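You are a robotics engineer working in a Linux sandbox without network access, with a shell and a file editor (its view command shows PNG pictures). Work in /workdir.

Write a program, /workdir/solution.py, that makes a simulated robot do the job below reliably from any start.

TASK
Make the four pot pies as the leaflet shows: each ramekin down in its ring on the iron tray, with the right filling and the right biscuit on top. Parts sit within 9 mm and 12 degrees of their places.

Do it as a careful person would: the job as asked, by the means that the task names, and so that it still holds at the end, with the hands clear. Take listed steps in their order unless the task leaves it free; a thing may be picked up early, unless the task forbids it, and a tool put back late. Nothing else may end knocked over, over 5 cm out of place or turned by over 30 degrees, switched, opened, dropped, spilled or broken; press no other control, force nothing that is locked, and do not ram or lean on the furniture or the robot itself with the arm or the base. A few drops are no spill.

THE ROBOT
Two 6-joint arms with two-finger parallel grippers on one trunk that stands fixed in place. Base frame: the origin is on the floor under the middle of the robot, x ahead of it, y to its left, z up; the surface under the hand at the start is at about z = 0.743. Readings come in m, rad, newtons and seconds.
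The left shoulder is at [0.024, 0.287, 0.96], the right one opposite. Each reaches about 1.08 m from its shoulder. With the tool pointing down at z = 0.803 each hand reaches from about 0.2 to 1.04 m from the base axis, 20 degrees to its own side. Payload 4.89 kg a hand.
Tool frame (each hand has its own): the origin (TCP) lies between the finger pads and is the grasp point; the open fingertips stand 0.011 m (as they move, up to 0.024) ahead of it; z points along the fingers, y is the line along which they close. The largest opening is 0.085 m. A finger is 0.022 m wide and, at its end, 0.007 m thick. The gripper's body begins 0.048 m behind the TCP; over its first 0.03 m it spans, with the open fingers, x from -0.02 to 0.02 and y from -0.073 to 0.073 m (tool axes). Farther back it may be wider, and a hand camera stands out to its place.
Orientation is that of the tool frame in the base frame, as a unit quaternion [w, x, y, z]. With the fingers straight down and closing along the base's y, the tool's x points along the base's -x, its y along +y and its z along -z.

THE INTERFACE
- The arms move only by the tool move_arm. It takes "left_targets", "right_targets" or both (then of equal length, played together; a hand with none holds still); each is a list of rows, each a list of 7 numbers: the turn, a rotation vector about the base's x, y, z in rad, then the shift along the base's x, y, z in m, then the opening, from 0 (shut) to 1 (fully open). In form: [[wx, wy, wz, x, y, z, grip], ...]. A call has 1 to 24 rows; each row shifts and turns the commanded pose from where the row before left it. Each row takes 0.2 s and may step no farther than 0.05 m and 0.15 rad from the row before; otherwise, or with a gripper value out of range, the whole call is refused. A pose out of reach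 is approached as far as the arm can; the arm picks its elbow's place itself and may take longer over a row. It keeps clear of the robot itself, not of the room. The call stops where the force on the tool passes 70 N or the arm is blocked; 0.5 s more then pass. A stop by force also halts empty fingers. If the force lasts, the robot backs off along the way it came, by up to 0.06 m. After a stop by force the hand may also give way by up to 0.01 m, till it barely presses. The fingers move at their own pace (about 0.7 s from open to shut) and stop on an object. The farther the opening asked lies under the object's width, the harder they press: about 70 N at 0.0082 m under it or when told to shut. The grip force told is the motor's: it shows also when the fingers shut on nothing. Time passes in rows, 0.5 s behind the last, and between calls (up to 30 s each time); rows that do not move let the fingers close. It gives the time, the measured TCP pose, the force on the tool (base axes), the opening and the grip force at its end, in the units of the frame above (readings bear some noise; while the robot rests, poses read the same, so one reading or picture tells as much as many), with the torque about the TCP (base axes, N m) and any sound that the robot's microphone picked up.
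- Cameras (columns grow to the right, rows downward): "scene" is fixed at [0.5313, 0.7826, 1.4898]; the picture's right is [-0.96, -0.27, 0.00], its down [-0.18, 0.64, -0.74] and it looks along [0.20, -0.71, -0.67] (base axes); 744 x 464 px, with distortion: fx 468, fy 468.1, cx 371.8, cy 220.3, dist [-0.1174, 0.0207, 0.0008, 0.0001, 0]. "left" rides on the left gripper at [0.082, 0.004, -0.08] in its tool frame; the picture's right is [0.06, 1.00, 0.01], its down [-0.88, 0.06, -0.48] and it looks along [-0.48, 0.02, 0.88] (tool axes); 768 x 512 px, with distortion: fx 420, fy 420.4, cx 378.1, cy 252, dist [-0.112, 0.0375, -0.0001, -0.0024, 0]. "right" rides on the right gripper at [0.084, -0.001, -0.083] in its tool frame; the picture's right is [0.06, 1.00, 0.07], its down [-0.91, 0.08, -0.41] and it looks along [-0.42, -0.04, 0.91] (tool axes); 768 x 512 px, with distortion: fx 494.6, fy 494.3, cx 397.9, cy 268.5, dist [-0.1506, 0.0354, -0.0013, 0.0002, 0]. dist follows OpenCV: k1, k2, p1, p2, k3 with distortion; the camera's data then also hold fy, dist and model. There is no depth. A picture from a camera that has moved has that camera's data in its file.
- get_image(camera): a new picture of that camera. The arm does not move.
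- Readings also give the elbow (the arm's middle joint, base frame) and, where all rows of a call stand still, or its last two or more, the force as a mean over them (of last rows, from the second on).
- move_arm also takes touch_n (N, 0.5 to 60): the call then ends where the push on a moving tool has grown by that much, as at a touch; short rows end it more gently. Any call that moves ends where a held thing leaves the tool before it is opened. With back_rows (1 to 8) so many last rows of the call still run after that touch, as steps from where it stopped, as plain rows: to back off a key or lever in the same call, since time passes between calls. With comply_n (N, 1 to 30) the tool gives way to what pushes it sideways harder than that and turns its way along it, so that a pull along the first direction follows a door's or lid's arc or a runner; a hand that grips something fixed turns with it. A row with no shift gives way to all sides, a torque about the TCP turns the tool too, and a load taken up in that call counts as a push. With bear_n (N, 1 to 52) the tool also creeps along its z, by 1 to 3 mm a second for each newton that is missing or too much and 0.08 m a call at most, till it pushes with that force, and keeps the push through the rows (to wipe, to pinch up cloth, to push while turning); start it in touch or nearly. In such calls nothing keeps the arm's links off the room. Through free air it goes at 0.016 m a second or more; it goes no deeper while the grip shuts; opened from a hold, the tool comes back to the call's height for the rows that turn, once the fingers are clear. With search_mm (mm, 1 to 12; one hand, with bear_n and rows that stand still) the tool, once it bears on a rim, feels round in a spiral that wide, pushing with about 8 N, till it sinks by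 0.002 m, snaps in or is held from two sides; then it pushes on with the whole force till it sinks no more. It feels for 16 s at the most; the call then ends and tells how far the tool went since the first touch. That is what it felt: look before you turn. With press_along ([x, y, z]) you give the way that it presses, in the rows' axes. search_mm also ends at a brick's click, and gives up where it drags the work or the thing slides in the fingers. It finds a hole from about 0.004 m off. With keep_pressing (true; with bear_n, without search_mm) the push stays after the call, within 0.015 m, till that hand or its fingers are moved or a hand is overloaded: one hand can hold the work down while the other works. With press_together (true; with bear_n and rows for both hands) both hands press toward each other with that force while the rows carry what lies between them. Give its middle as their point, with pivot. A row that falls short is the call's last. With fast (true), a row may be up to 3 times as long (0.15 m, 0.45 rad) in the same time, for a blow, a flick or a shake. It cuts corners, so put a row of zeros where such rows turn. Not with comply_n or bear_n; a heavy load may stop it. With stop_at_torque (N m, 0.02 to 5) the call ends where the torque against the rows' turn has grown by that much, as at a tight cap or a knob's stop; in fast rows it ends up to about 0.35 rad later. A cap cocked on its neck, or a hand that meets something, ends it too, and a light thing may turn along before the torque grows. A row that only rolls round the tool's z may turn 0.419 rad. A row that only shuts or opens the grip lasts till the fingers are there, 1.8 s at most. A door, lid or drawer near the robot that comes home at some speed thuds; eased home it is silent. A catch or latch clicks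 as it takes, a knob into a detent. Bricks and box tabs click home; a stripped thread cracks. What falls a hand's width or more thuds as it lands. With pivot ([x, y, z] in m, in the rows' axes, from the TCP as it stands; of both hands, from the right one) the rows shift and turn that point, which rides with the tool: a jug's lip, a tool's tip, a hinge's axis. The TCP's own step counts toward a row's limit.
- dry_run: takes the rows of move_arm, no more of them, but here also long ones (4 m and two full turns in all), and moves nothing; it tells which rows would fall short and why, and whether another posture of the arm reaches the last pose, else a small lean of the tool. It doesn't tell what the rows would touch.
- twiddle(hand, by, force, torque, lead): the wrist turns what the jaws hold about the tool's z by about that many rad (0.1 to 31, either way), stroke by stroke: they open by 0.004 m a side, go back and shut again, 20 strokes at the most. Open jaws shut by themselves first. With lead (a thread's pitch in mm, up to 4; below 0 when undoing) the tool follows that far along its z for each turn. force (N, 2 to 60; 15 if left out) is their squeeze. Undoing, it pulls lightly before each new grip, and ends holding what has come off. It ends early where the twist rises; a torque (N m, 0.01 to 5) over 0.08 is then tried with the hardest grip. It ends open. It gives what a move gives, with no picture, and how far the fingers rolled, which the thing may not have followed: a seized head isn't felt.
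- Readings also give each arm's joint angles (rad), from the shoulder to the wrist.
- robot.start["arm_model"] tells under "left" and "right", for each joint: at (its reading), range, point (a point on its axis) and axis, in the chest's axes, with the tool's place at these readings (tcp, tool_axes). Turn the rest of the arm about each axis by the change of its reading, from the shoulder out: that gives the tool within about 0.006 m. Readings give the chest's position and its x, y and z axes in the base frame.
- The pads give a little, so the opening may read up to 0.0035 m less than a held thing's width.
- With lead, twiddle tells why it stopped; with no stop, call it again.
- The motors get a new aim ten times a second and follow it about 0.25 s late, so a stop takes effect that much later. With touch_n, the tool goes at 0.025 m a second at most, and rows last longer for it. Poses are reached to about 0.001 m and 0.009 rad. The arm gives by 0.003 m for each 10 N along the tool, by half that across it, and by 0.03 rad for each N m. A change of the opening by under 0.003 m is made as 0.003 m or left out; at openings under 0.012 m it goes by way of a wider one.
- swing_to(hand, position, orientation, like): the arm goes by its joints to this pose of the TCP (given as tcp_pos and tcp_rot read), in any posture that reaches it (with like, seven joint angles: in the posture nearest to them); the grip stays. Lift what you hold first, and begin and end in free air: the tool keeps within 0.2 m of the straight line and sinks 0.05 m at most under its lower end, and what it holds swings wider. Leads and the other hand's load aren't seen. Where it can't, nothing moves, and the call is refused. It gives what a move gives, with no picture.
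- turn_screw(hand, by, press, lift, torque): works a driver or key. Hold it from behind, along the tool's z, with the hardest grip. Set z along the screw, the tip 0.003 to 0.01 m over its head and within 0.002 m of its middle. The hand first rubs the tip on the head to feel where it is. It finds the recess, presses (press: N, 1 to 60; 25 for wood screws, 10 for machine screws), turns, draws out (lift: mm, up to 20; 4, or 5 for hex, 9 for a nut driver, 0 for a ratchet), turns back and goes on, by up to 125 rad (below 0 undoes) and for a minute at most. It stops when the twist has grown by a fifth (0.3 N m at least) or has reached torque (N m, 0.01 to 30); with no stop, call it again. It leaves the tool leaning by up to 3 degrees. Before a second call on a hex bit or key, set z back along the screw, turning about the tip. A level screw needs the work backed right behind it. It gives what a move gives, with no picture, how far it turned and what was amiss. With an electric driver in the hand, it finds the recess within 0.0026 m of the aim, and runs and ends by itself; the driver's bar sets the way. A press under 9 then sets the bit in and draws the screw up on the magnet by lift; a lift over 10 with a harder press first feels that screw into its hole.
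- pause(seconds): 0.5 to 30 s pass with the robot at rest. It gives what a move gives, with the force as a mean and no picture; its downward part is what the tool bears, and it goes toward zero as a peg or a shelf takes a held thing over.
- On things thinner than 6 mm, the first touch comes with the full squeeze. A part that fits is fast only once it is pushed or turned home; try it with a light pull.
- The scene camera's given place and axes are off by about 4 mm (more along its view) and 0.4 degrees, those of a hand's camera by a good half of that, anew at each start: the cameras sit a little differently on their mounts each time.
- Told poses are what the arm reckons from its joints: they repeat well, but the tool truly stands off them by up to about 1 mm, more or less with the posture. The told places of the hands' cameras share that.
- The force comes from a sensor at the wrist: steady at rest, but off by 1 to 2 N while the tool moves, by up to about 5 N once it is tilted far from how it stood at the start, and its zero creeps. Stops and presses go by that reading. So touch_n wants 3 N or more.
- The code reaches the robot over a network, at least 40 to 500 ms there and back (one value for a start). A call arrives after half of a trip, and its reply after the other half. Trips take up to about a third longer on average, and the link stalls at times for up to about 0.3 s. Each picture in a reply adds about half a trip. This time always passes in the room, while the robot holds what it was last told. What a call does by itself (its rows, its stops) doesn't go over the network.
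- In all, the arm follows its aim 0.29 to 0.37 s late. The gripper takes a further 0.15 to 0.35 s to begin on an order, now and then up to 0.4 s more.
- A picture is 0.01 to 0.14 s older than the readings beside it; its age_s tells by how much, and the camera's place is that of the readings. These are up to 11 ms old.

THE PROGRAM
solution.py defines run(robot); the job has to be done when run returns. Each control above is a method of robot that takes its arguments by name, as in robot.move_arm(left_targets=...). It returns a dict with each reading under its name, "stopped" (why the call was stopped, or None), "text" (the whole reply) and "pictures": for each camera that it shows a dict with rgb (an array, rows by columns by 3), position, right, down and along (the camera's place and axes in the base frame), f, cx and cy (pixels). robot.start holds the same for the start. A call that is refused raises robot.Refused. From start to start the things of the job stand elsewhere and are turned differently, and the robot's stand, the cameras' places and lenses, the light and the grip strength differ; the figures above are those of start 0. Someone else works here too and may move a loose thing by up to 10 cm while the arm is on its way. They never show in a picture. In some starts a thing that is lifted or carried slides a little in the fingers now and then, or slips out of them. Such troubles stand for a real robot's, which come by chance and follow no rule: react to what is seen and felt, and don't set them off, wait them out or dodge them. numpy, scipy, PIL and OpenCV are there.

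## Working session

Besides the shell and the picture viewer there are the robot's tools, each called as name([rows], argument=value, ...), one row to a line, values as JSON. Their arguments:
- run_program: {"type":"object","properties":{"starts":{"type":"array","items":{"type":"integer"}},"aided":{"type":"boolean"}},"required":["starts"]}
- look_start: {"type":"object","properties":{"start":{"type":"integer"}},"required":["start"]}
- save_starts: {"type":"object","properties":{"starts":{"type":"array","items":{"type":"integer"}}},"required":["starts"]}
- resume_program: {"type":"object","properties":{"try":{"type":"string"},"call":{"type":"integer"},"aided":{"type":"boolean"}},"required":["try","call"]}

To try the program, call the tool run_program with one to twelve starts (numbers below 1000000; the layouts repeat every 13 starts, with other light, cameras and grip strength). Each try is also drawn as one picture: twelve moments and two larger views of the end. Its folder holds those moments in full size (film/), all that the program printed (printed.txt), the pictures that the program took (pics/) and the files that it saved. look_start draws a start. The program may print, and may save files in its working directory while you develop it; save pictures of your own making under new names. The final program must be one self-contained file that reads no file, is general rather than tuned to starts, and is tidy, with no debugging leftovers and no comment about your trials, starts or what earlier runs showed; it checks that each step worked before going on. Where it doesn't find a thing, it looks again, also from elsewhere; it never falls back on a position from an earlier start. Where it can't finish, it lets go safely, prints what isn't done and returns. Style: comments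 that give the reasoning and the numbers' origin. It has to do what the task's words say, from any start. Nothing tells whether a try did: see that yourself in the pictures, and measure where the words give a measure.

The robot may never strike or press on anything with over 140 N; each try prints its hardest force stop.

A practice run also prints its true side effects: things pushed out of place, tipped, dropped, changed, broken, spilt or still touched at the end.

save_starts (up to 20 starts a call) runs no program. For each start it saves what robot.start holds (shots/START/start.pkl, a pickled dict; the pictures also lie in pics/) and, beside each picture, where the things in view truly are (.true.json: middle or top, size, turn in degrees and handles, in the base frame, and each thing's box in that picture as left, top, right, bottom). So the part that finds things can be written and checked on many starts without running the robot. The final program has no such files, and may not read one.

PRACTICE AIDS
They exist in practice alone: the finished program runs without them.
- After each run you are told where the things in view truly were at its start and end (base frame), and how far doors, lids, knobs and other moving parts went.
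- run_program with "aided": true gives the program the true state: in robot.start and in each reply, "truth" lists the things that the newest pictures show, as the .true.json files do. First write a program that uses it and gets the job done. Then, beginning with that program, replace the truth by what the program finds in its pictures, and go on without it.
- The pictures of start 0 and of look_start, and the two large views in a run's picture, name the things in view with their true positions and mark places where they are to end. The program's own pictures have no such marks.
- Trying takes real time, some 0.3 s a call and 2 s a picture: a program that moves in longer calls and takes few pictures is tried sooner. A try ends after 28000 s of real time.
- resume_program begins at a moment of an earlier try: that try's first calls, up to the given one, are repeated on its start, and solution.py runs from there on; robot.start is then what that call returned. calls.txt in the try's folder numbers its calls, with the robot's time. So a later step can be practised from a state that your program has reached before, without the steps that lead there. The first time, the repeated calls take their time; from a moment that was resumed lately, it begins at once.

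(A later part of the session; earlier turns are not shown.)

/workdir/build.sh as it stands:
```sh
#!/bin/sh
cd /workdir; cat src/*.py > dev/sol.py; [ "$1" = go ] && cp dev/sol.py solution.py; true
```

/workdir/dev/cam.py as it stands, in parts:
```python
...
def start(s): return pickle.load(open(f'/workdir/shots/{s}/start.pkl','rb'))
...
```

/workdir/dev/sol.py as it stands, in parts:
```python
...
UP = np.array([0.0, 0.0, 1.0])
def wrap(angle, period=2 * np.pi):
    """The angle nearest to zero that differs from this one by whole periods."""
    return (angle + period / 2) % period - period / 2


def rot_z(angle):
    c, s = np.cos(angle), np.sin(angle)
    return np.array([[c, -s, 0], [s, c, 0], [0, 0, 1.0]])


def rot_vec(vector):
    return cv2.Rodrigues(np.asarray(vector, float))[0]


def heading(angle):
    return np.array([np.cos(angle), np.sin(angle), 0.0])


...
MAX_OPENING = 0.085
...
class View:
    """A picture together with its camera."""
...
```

View /workdir/view/a.png

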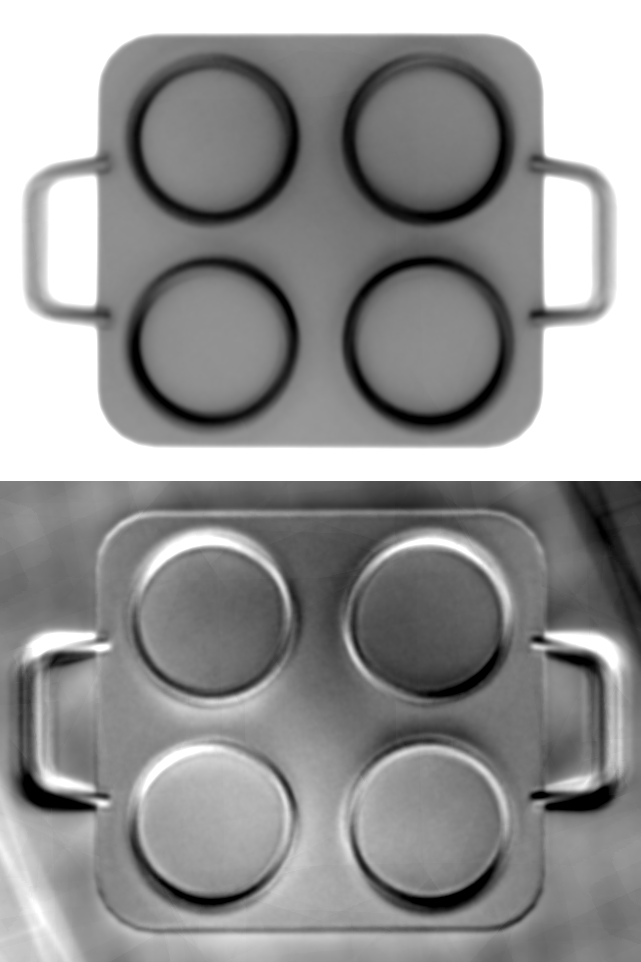

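View /workdir/view/b.png

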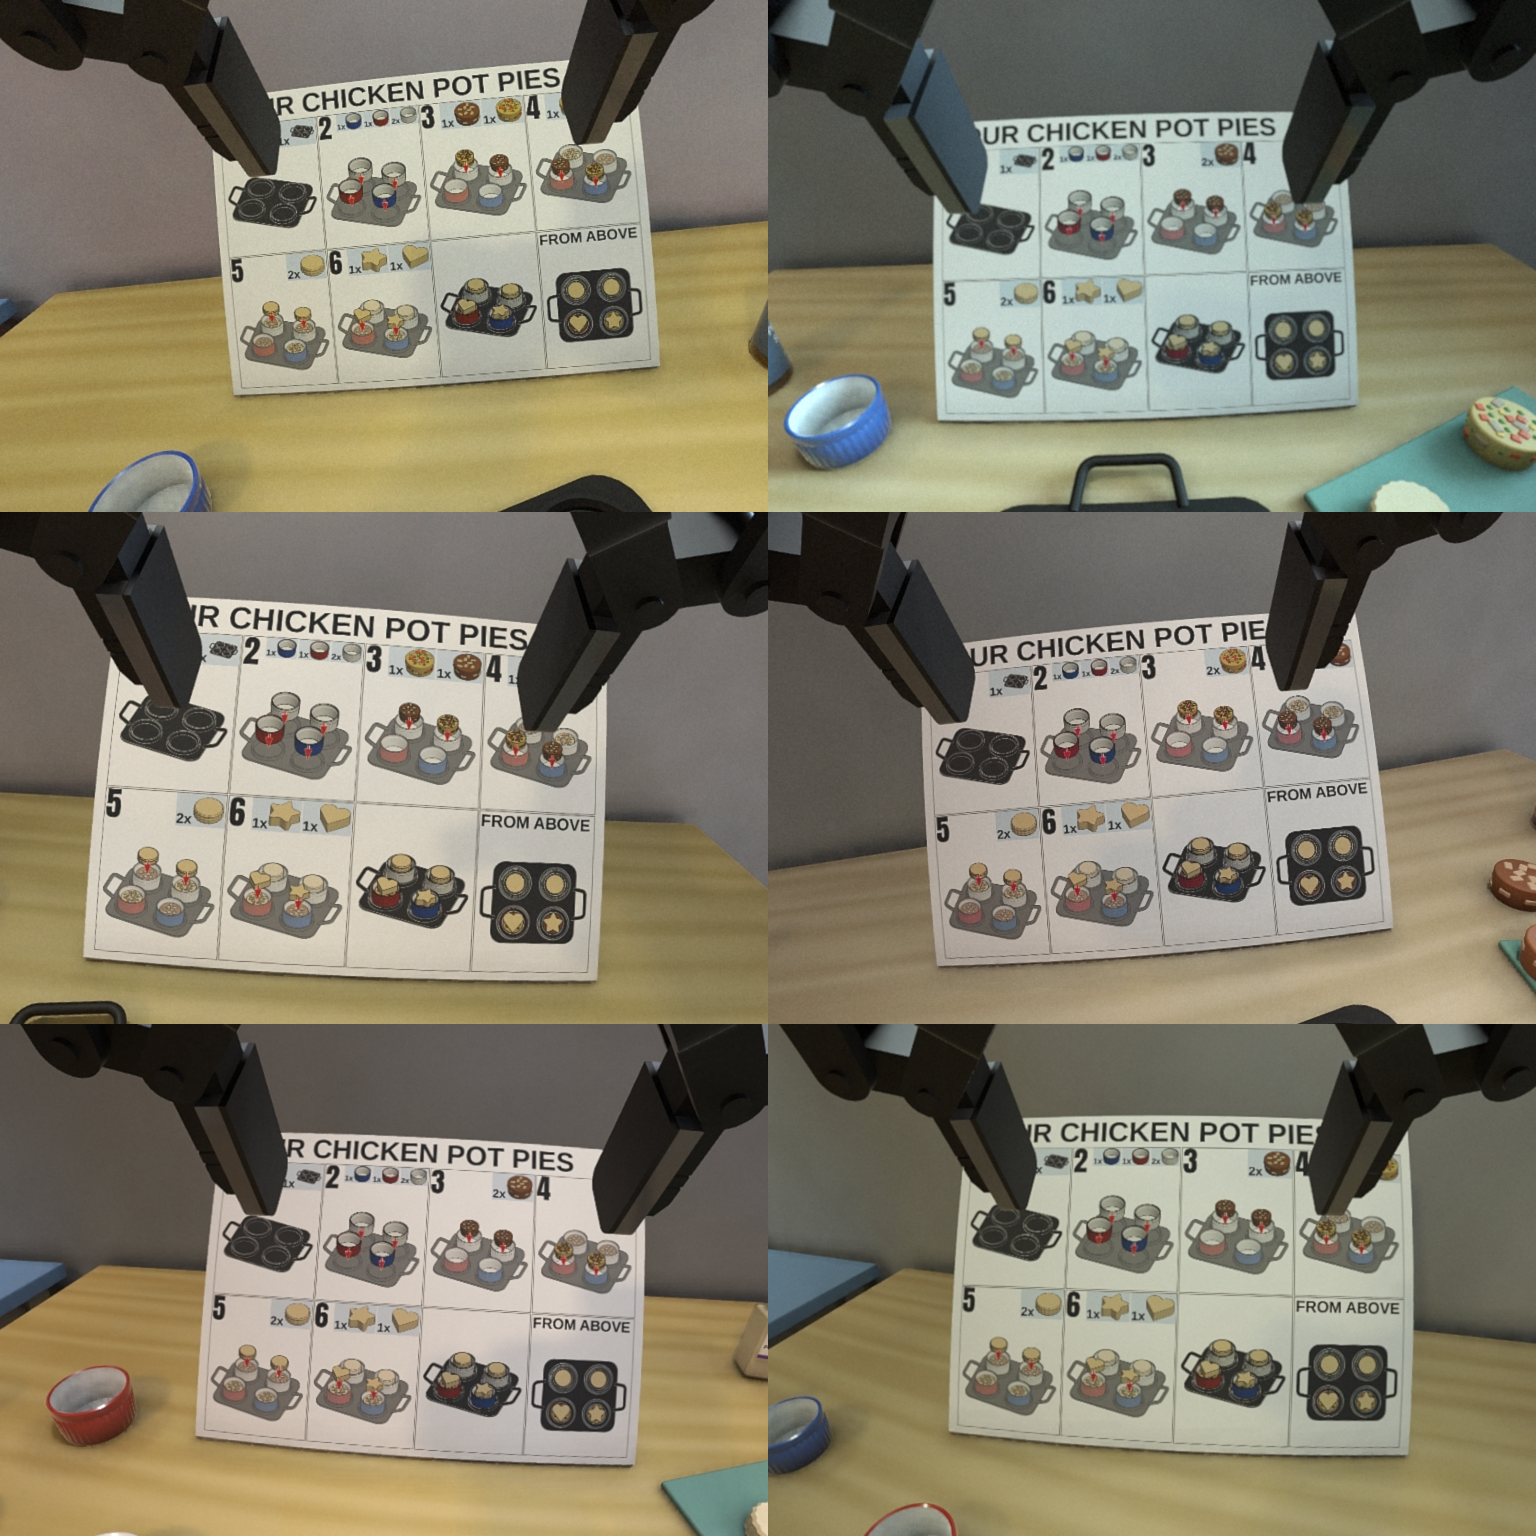

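```bash
cd /workdir/dev && python -c "
from cam import *
for s in (0,5):
    d=start(s)
    for h in ('left','right'):
        m=d['arm_model'][h]
        print(s,h,{k:v for k,v in m.items() if k!='joints'})
        for j in m.get('joints',[]): print('   ',j)
    print({k:v for k,v in d.items() if k not in ('pictures','arm_model','text')})
"
```

```text
0 left {'at': [0.26529, 0.10996, 0.0, 1.61391, 1.72351, 1.5708, 0.26634], 'range': [[-2.96706, 2.96706], [-1.65806, 1.95477], [0.0, 0.0], [0.03491, 2.86234], [-1.15192, 4.76475], [-2.96706, 2.96706], [-3.05433, 3.05433]], 'point': [[0.06, 0.42, 0.0], [0.0238, 0.2868, 0.0], [0.0238, 0.2868, 0.0], [0.1032, 0.401, 0.4224], [0.477, 0.2995, 0.3627], [0.4437, 0.1769, 0.3627], [0.5402, 0.1507, 0.2627]], 'axis': [[0.0, 0.0, -1.0], [0.2621, 0.965, 0.0], [0.0, 0.0, 0.0], [0.2621, 0.965, 0.0], [-0.2621, -0.965, 0.0], [0.965, -0.2621, -0.0002], [0.0002, 0.0, 1.0]], 'slides': [False, False, False, False, False, False, False], 'tcp': [0.5402, 0.1507, 0.1206], 'tool_axes': [[-1.0, -0.001, 0.0002], [-0.001, 1.0, 0.0], [-0.0002, 0.0, -1.0]]}
0 right {'at': [-0.12549, 0.16598, 0.0, 1.59977, 1.76749, 1.57062, -0.12549], 'range': [[-2.96706, 2.96706], [-1.65806, 1.95477], [0.0, 0.0], [0.03491, 2.86234], [-1.15192, 4.76475], [-2.96706, 2.96706], [-3.05433, 3.05433]], 'point': [[0.06, -0.42, 0.0], [0.0773, -0.2831, 0.0], [0.0773, -0.2831, 0.0], [0.1305, -0.4218, 0.4192], [0.5121, -0.47, 0.3432], [0.528, -0.344, 0.3432], [0.6274, -0.3565, 0.2434]], 'axis': [[0.0, 0.0, 1.0], [0.1252, 0.9921, 0.0], [0.0, 0.0, 0.0], [0.1252, 0.9921, 0.0], [-0.1252, -0.9921, 0.0], [-0.9921, 0.1252, -0.0017], [0.0017, 0.0, -1.0]], 'slides': [False, False, False, False, False, False, False], 'tcp': [0.6276, -0.3565, 0.1014], 'tool_axes': [[-1.0, 0.0, -0.0017], [0.0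, 1.0, 0.0], [0.0017, 0.0, -1.0]]}
{'stopped': None, 'time_s': 0.0, 'left_tcp_pos': [0.5401, 0.1509, 1.0807], 'left_tcp_rot': [0.0, -0.001, 1.0, 0.0], 'left_force': [0.0, 0.0, 0.0], 'left_wrist_torque': [0.0, 0.0, 0.0], 'left_grip_width': 0.0853, 'left_gripper_force': 0.0, 'left_joint angles': [0.265, 0.11, 0.0, 1.614, 1.724, 1.571, 0.267], 'left_elbow': [0.103, 0.4009, 1.3822], 'right_tcp_pos': [0.628, -0.3562, 1.0613], 'right_tcp_rot': [0.001, 0.0, 1.0, 0.0], 'right_force': [0.0, 0.0, 0.0], 'right_wrist_torque': [0.0, 0.0, 0.0], 'right_grip_width': 0.0853, 'right_gripper_force': 0.0, 'right_joint angles': [-0.126, 0.166, 0.0, 1.6, 1.768, 1.571, -0.126], 'right_elbow': [0.131, -0.4222, 1.379], 'chest position': [0.0, -0.0001, 0.96], 'chest axes': [[1.0, 0.0005, 0.0], [-0.0005, 1.0, 0.0], [0.0, 0.0, 1.0]]}
5 left {'at': [0.05061, 0.18309, 0.0, 1.73503, 1.91777, 1.56957, 0.05201], 'range': [[-2.96706, 2.96706], [-1.65806, 1.95477], [0.0, 0.0], [0.03491, 2.86234], [-1.15192, 4.76475], [-2.96706, 2.96706], [-3.05433, 3.05433]], 'point': [[0.06, 0.42, 0.0], [0.053, 0.2822, 0.0], [0.053, 0.2822, 0.0], [0.1369, 0.4091, 0.4179], [0.505, 0.3904, 0.2845], [0.4986, 0.2636, 0.2845], [0.5985, 0.2584, 0.1845]], 'axis': [[0.0, 0.0, -1.0], [0.0507, 0.9987, 0.0], [0.0, 0.0, 0.0], [0.0507, 0.9987, 0.0], [-0.0507, -0.9987, 0.0], [0.9987, -0.0507, -0.0002], [0.0002, 0.0013, 1.0]], 'slides': [False, False, False, False, False, False, False], 'tcp': [0.5984, 0.2582, 0.0425], 'tool_axes': [[-1.0, -0.0014, 0.0003], [-0.0014, 1.0, -0.0013], [-0.0002, -0.0013, -1.0]]}
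5 right {'at': [-0.03927, 0.23928, 0.0, 1.49051, 1.73067, 1.57045, -0.03962], 'range': [[-2.96706, 2.96706], [-1.65806, 1.95477], [0.0, 0.0], [0.03491, 2.86234], [-1.15192, 4.76475], [-2.96706, 2.96706], [-3.05433, 3.05433]], 'point': [[0.06, -0.42, 0.0], [0.0654, -0.2821, 0.0], [0.0654, -0.2821, 0.0], [0.161, -0.417, 0.4129], [0.5477, -0.4321, 0.3508], [0.5527, -0.3052, 0.3508], [0.6527, -0.3091, 0.2508]], 'axis': [[0.0, 0.0, 1.0], [0.0392, 0.9992, 0.0], [0.0, 0.0, 0.0], [0.0392, 0.9992, 0.0], [-0.0392, -0.9992, 0.0], [-0.9992, 0.0392, -0.0007], [0.0007, 0.0004, -1.0]], 'slides': [False, False, False, False, False, False, False], 'tcp': [0.6528, -0.309, 0.1088], 'tool_axes': [[-1.0, -0.0005, -0.0007], [-0.0005, 1.0, 0.0004], [0.0007, 0.0004, -1.0]]}
{'stopped': None, 'time_s': 0.0, 'left_tcp_pos': [0.5984, 0.2584, 1.0025], 'left_tcp_rot': [0.0, -0.001, 1.0, -0.001], 'left_force': [0.0, 0.0, 0.0], 'left_wrist_torque': [0.0, 0.0, 0.0], 'left_grip_width': 0.0853, 'left_gripper_force': 0.0, 'left_joint angles': [0.051, 0.183, 0.0, 1.735, 1.918, 1.569, 0.052], 'left_elbow': [0.137, 0.4089, 1.3781], 'right_tcp_pos': [0.6529, -0.309, 1.0686], 'right_tcp_rot': [0.0, 0.0, 1.0, 0.0], 'right_force': [0.0, 0.0, 0.0], 'right_wrist_torque': [0.0, 0.0, 0.0], 'right_grip_width': 0.0853, 'right_gripper_force': 0.0, 'right_joint angles': [-0.038, 0.239, 0.0, 1.491, 1.731, 1.571, -0.04], 'right_elbow': [0.1611, -0.4169, 1.3728], 'chest position': [0.0003, -0.0001, 0.9599], 'chest axes': [[1.0, 0.0001, 0.0], [-0.0001, 1.0, 0.0], [0.0, 0.0, 1.0]]}
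```

```bash
cd /workdir && cat > src/30_arm.py <<'EOF'


# ---------------------------------------------------------------- the arms

# A pose is [x, y, z, yaw, bank, tilt]. With all angles zero the fingers point down and close
# along y. Tilt turns about the closing line and swings the fingers towards the yaw's heading.
FINGERS_DOWN = np.diag([-1.0, 1.0, -1.0])

# From the arm model in the robot's data.
SHOULDER = np.array([0.06, 0.42, 0.96])
UPPER_ARM, FOREARM, WRIST_OFFSET, WRIST_LINK, HAND_LENGTH = 0.425, 0.392, 0.134, 0.1, 0.242
ROLL_LIMIT = 3.054
MAX_ROWS = 24


def pose_axes(pose):
    return rot_z(pose[3]) @ rot_vec([pose[4], 0, 0]) @ rot_vec([0, -pose[5], 0]) @ FINGERS_DOWN


def raised(pose, height):
    return np.r_[pose[:3] + height * UP, pose[3:]]


class Arm:
    """One arm with its gripper and hand camera."""

    def __init__(self, robot, side):
        self.robot, self.side = robot, side
        self.sign = 1 if side == "left" else -1
        self.shoulder = SHOULDER * [1, self.sign, 1]
        self.mount = np.zeros(6)
        self.asked_opening = MAX_OPENING
        self.note(robot.start)

    def note(self, reply):
        w, x, y, z = reply[f"{self.side}_tcp_rot"]
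        self.tool = np.array(reply[f"{self.side}_tcp_pos"]), Rotation.from_quat([x, y, z, w]).as_matrix()
        self.pose = self.pose_of(*self.tool)
        self.opening = reply[f"{self.side}_grip_width"]
        self.squeeze = reply[f"{self.side}_gripper_force"]
        self.force = np.array(reply[f"{self.side}_force"])

    def bearing(self, position, axes):
        """Heading of the upright plane in which the upper arm and the forearm work."""
        x, y, _ = position - HAND_LENGTH * axes[:, 2] - self.shoulder
        return np.arctan2(y, x) + self.sign * np.arcsin(min(1.0, WRIST_OFFSET / np.hypot(x, y)))

    def pose_of(self, position, axes):
        """The yaw is counted from the arm's bearing, so going evenly from one pose to
        another never takes the last joint through its stop."""
        yaw, bank, tilt = Rotation.from_matrix(axes @ FINGERS_DOWN).as_euler("ZXY") * [1, 1, -1]
        bearing = self.bearing(position, axes)
        return np.r_[position, bearing + wrap(yaw - bearing), bank, tilt]

    def posture(self, pose):
        """The joints from elbow to wrist, the reach to spare, and the last joint's angle."""
        axes = pose_axes(pose)
        ahead = heading(self.bearing(pose[:3], axes))
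        across = np.array([-ahead[1], ahead[0], 0.0])
        link = np.cross(axes[:, 2], across)
        link /= np.linalg.norm(link)
        wrist = pose[:3] - HAND_LENGTH * axes[:, 2]
        knee = wrist - WRIST_LINK * link
        span = knee + self.sign * WRIST_OFFSET * across - self.shoulder
        length = np.linalg.norm(span)
        fold = (UPPER_ARM ** 2 + length ** 2 - FOREARM ** 2) / (2 * UPPER_ARM * length)
        rise = np.arcsin(span[2] / length) + np.arccos(min(1.0, fold))
        elbow = self.shoulder + UPPER_ARM * (np.cos(rise) * ahead + np.sin(rise) * UP)
        roll = np.arctan2(-axes[:, 1] @ link, -axes[:, 0] @ link)
        return np.array([elbow, self.shoulder + span, knee, wrist]), UPPER_ARM + FOREARM - length, roll

    def within_reach(self, pose, spare=0.012):
        """The pose, drawn in towards the shoulder as far as it has to be."""
        pose = np.array(pose, float)
        for _ in range(4):
            lack = max(0.0, spare - self.posture(pose)[1])
            pose[:3] -= lack * heading(self.bearing(pose[:3], pose_axes(pose)))
        return pose

    def play(self, rows, **options):
        """Run rows of [turn, shift]; gives the reason for a stop, or None."""
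        rows = [[*map(float, row), self.asked_opening / MAX_OPENING] for row in rows]
        for first in range(0, len(rows), MAX_ROWS):
            reply = self.robot.move_arm(**{f"{self.side}_targets": rows[first:first + MAX_ROWS]}, **options)
            self.note(reply)
            if reply["stopped"]:
                return reply["stopped"]
        return None

    def follow(self, poses, step=0.04, **options):
        """Go through the poses at step metres a row; gives the reason for a stop, or None."""
        corners = np.vstack([self.pose, poses])
        legs = np.diff(corners, axis=0)
        # A row may turn by 0.15 rad; summing the three angles errs on the safe side.
        effort = np.maximum(np.linalg.norm(legs[:, :3], axis=1) / step, np.abs(legs[:, 3:]).sum(1) / 0.145)
        run = np.r_[0, np.cumsum(effort + 1e-9)]
        stations = np.linspace(0, run[-1], int(run[-1]) + 2)
        path = np.stack([np.interp(stations, run, column) for column in corners.T], 1)
        rows = [np.r_[Rotation.from_matrix(pose_axes(b) @ pose_axes(a).T).as_rotvec(), b[:3] - a[:3]]
                for a, b in zip(path, path[1:])]
        return self.play(rows + [np.zeros(6)], **options)  # the still row lets the arm catch up

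    def set_opening(self, opening):
        self.asked_opening = float(np.clip(opening, 0, MAX_OPENING))
        self.play(np.zeros((2, 6)))

    def picture(self):
        return self.robot.get_image(camera=self.side)["pictures"][self.side]

    def look(self):
        return View(self.picture(), self.tool, self.opening, self.mount)
EOF
cat > dev/collect2.py <<'EOF'


import pickle
def run(robot):
    arms=[Arm(robot,'left'),Arm(robot,'right')]; meta=[]; T={}
    def shot(A,tag):
        d=robot.get_image(camera=A.side)
        meta.append(dict(tag=tag,hand=A.side,p=A.tool[0],R=A.tool[1],w=A.opening,truth=d['truth']))
        for t in d['truth']: T[(t['name'],tuple(np.round(t['centre'],2)))]=t
    def go(A,pose):
        pose=A.within_reach(pose,.02)
        st=A.follow([A.within_reach(p,.02) for p in np.linspace(A.pose,pose,12)[1:]])
        e=A.pose-pose
        if st or np.abs(e[:3]).max()>.002 or np.abs(e[3:]).max()>.015: print(A.side,pose.round(3),e.round(4),st)
    def park(A): go(A,[0.5,0.52*A.sign,1.15,0,0,0])
    for A in arms:
        go(A,raised(A.pose,1.15-A.pose[2])); park(A)
    for A in arms:
        ys=np.arange(7)*.1+.05
        for y in ys:
            go(A,[0.68,y*A.sign,1.17,0,0,np.radians(-12)]); shot(A,'survey')
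        for y in ys[::-1]:
            p=np.array([0.88,y*A.sign,1.16]); b=A.bearing(p,FINGERS_DOWN)
            go(A,[*p,b+A.sign*np.radians(-165),0,np.radians(-25)]); shot(A,'survey')
        park(A)
    TT=list(T.values())
    job=('ramekin','filling','biscuit','tray','board','leaflet')
    lf=[t for t in TT if 'leaflet' in t['name']]
    if lf:
        lf=lf[0]; A=arms[0] if lf['centre'][1]>0.1 else arms[1]
        yaw=np.radians(lf['yaw']+90); f=heading(yaw); r=heading(yaw-np.pi/2)
        for side in (0.0,0.11):
            p=np.array(lf['centre'])-0.2*f+side*r+[0,0,0.2]
            go(A,[*p,yaw,0,np.radians(22)]); shot(A,'leaflet')
    pickle.dump(meta,open('meta.pkl','wb'))
    print([(o['name'],o['centre'][:2],o['size']) for o in TT if not any(j in o['name'] for j in job)])
EOF
./build.sh && cat dev/sol.py dev/collect2.py > solution.py && cd dev && python -c "
from sol import *
from cam import start
class R: pass
for s in (0,5):
  r=R(); r.start=start(s)
  for h in ('left','right'):
    A=Arm(r,h); j,sp,roll=A.posture(A.pose); print(A.pose.round(3),j.round(3).tolist(),round(sp,3),round(roll,3),r.start[h+'_elbow'],r.start[h+'_joint angles'][-1])
"
```

```text
[ 0.54   0.151  1.081  0.002  0.    -0.   ] [[0.105, 0.408, 1.382], [0.479, 0.306, 1.323], [0.444, 0.177, 1.323], [0.54, 0.151, 1.323]] 0.252 0.267 [0.103, 0.4009, 1.3822] 0.267
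[ 0.628 -0.356  1.061 -0.     0.     0.002] [[0.13, -0.429, 1.379], [0.512, -0.477, 1.303], [0.528, -0.344, 1.303], [0.628, -0.356, 1.303]] 0.247 0.125 [0.131, -0.4222, 1.379] -0.126
[ 0.598  0.258  1.002  0.002 -0.002 -0.   ] [[0.137, 0.416, 1.378], [0.505, 0.398, 1.244], [0.499, 0.264, 1.244], [0.598, 0.259, 1.244]] 0.288 0.052 [0.137, 0.4089, 1.3781] 0.052
[ 0.653 -0.309  1.069  0.     0.    -0.   ] [[0.161, -0.424, 1.373], [0.548, -0.439, 1.311], [0.553, -0.305, 1.311], [0.653, -0.309, 1.311]] 0.216 0.039 [0.1611, -0.4169, 1.3728] -0.04
```

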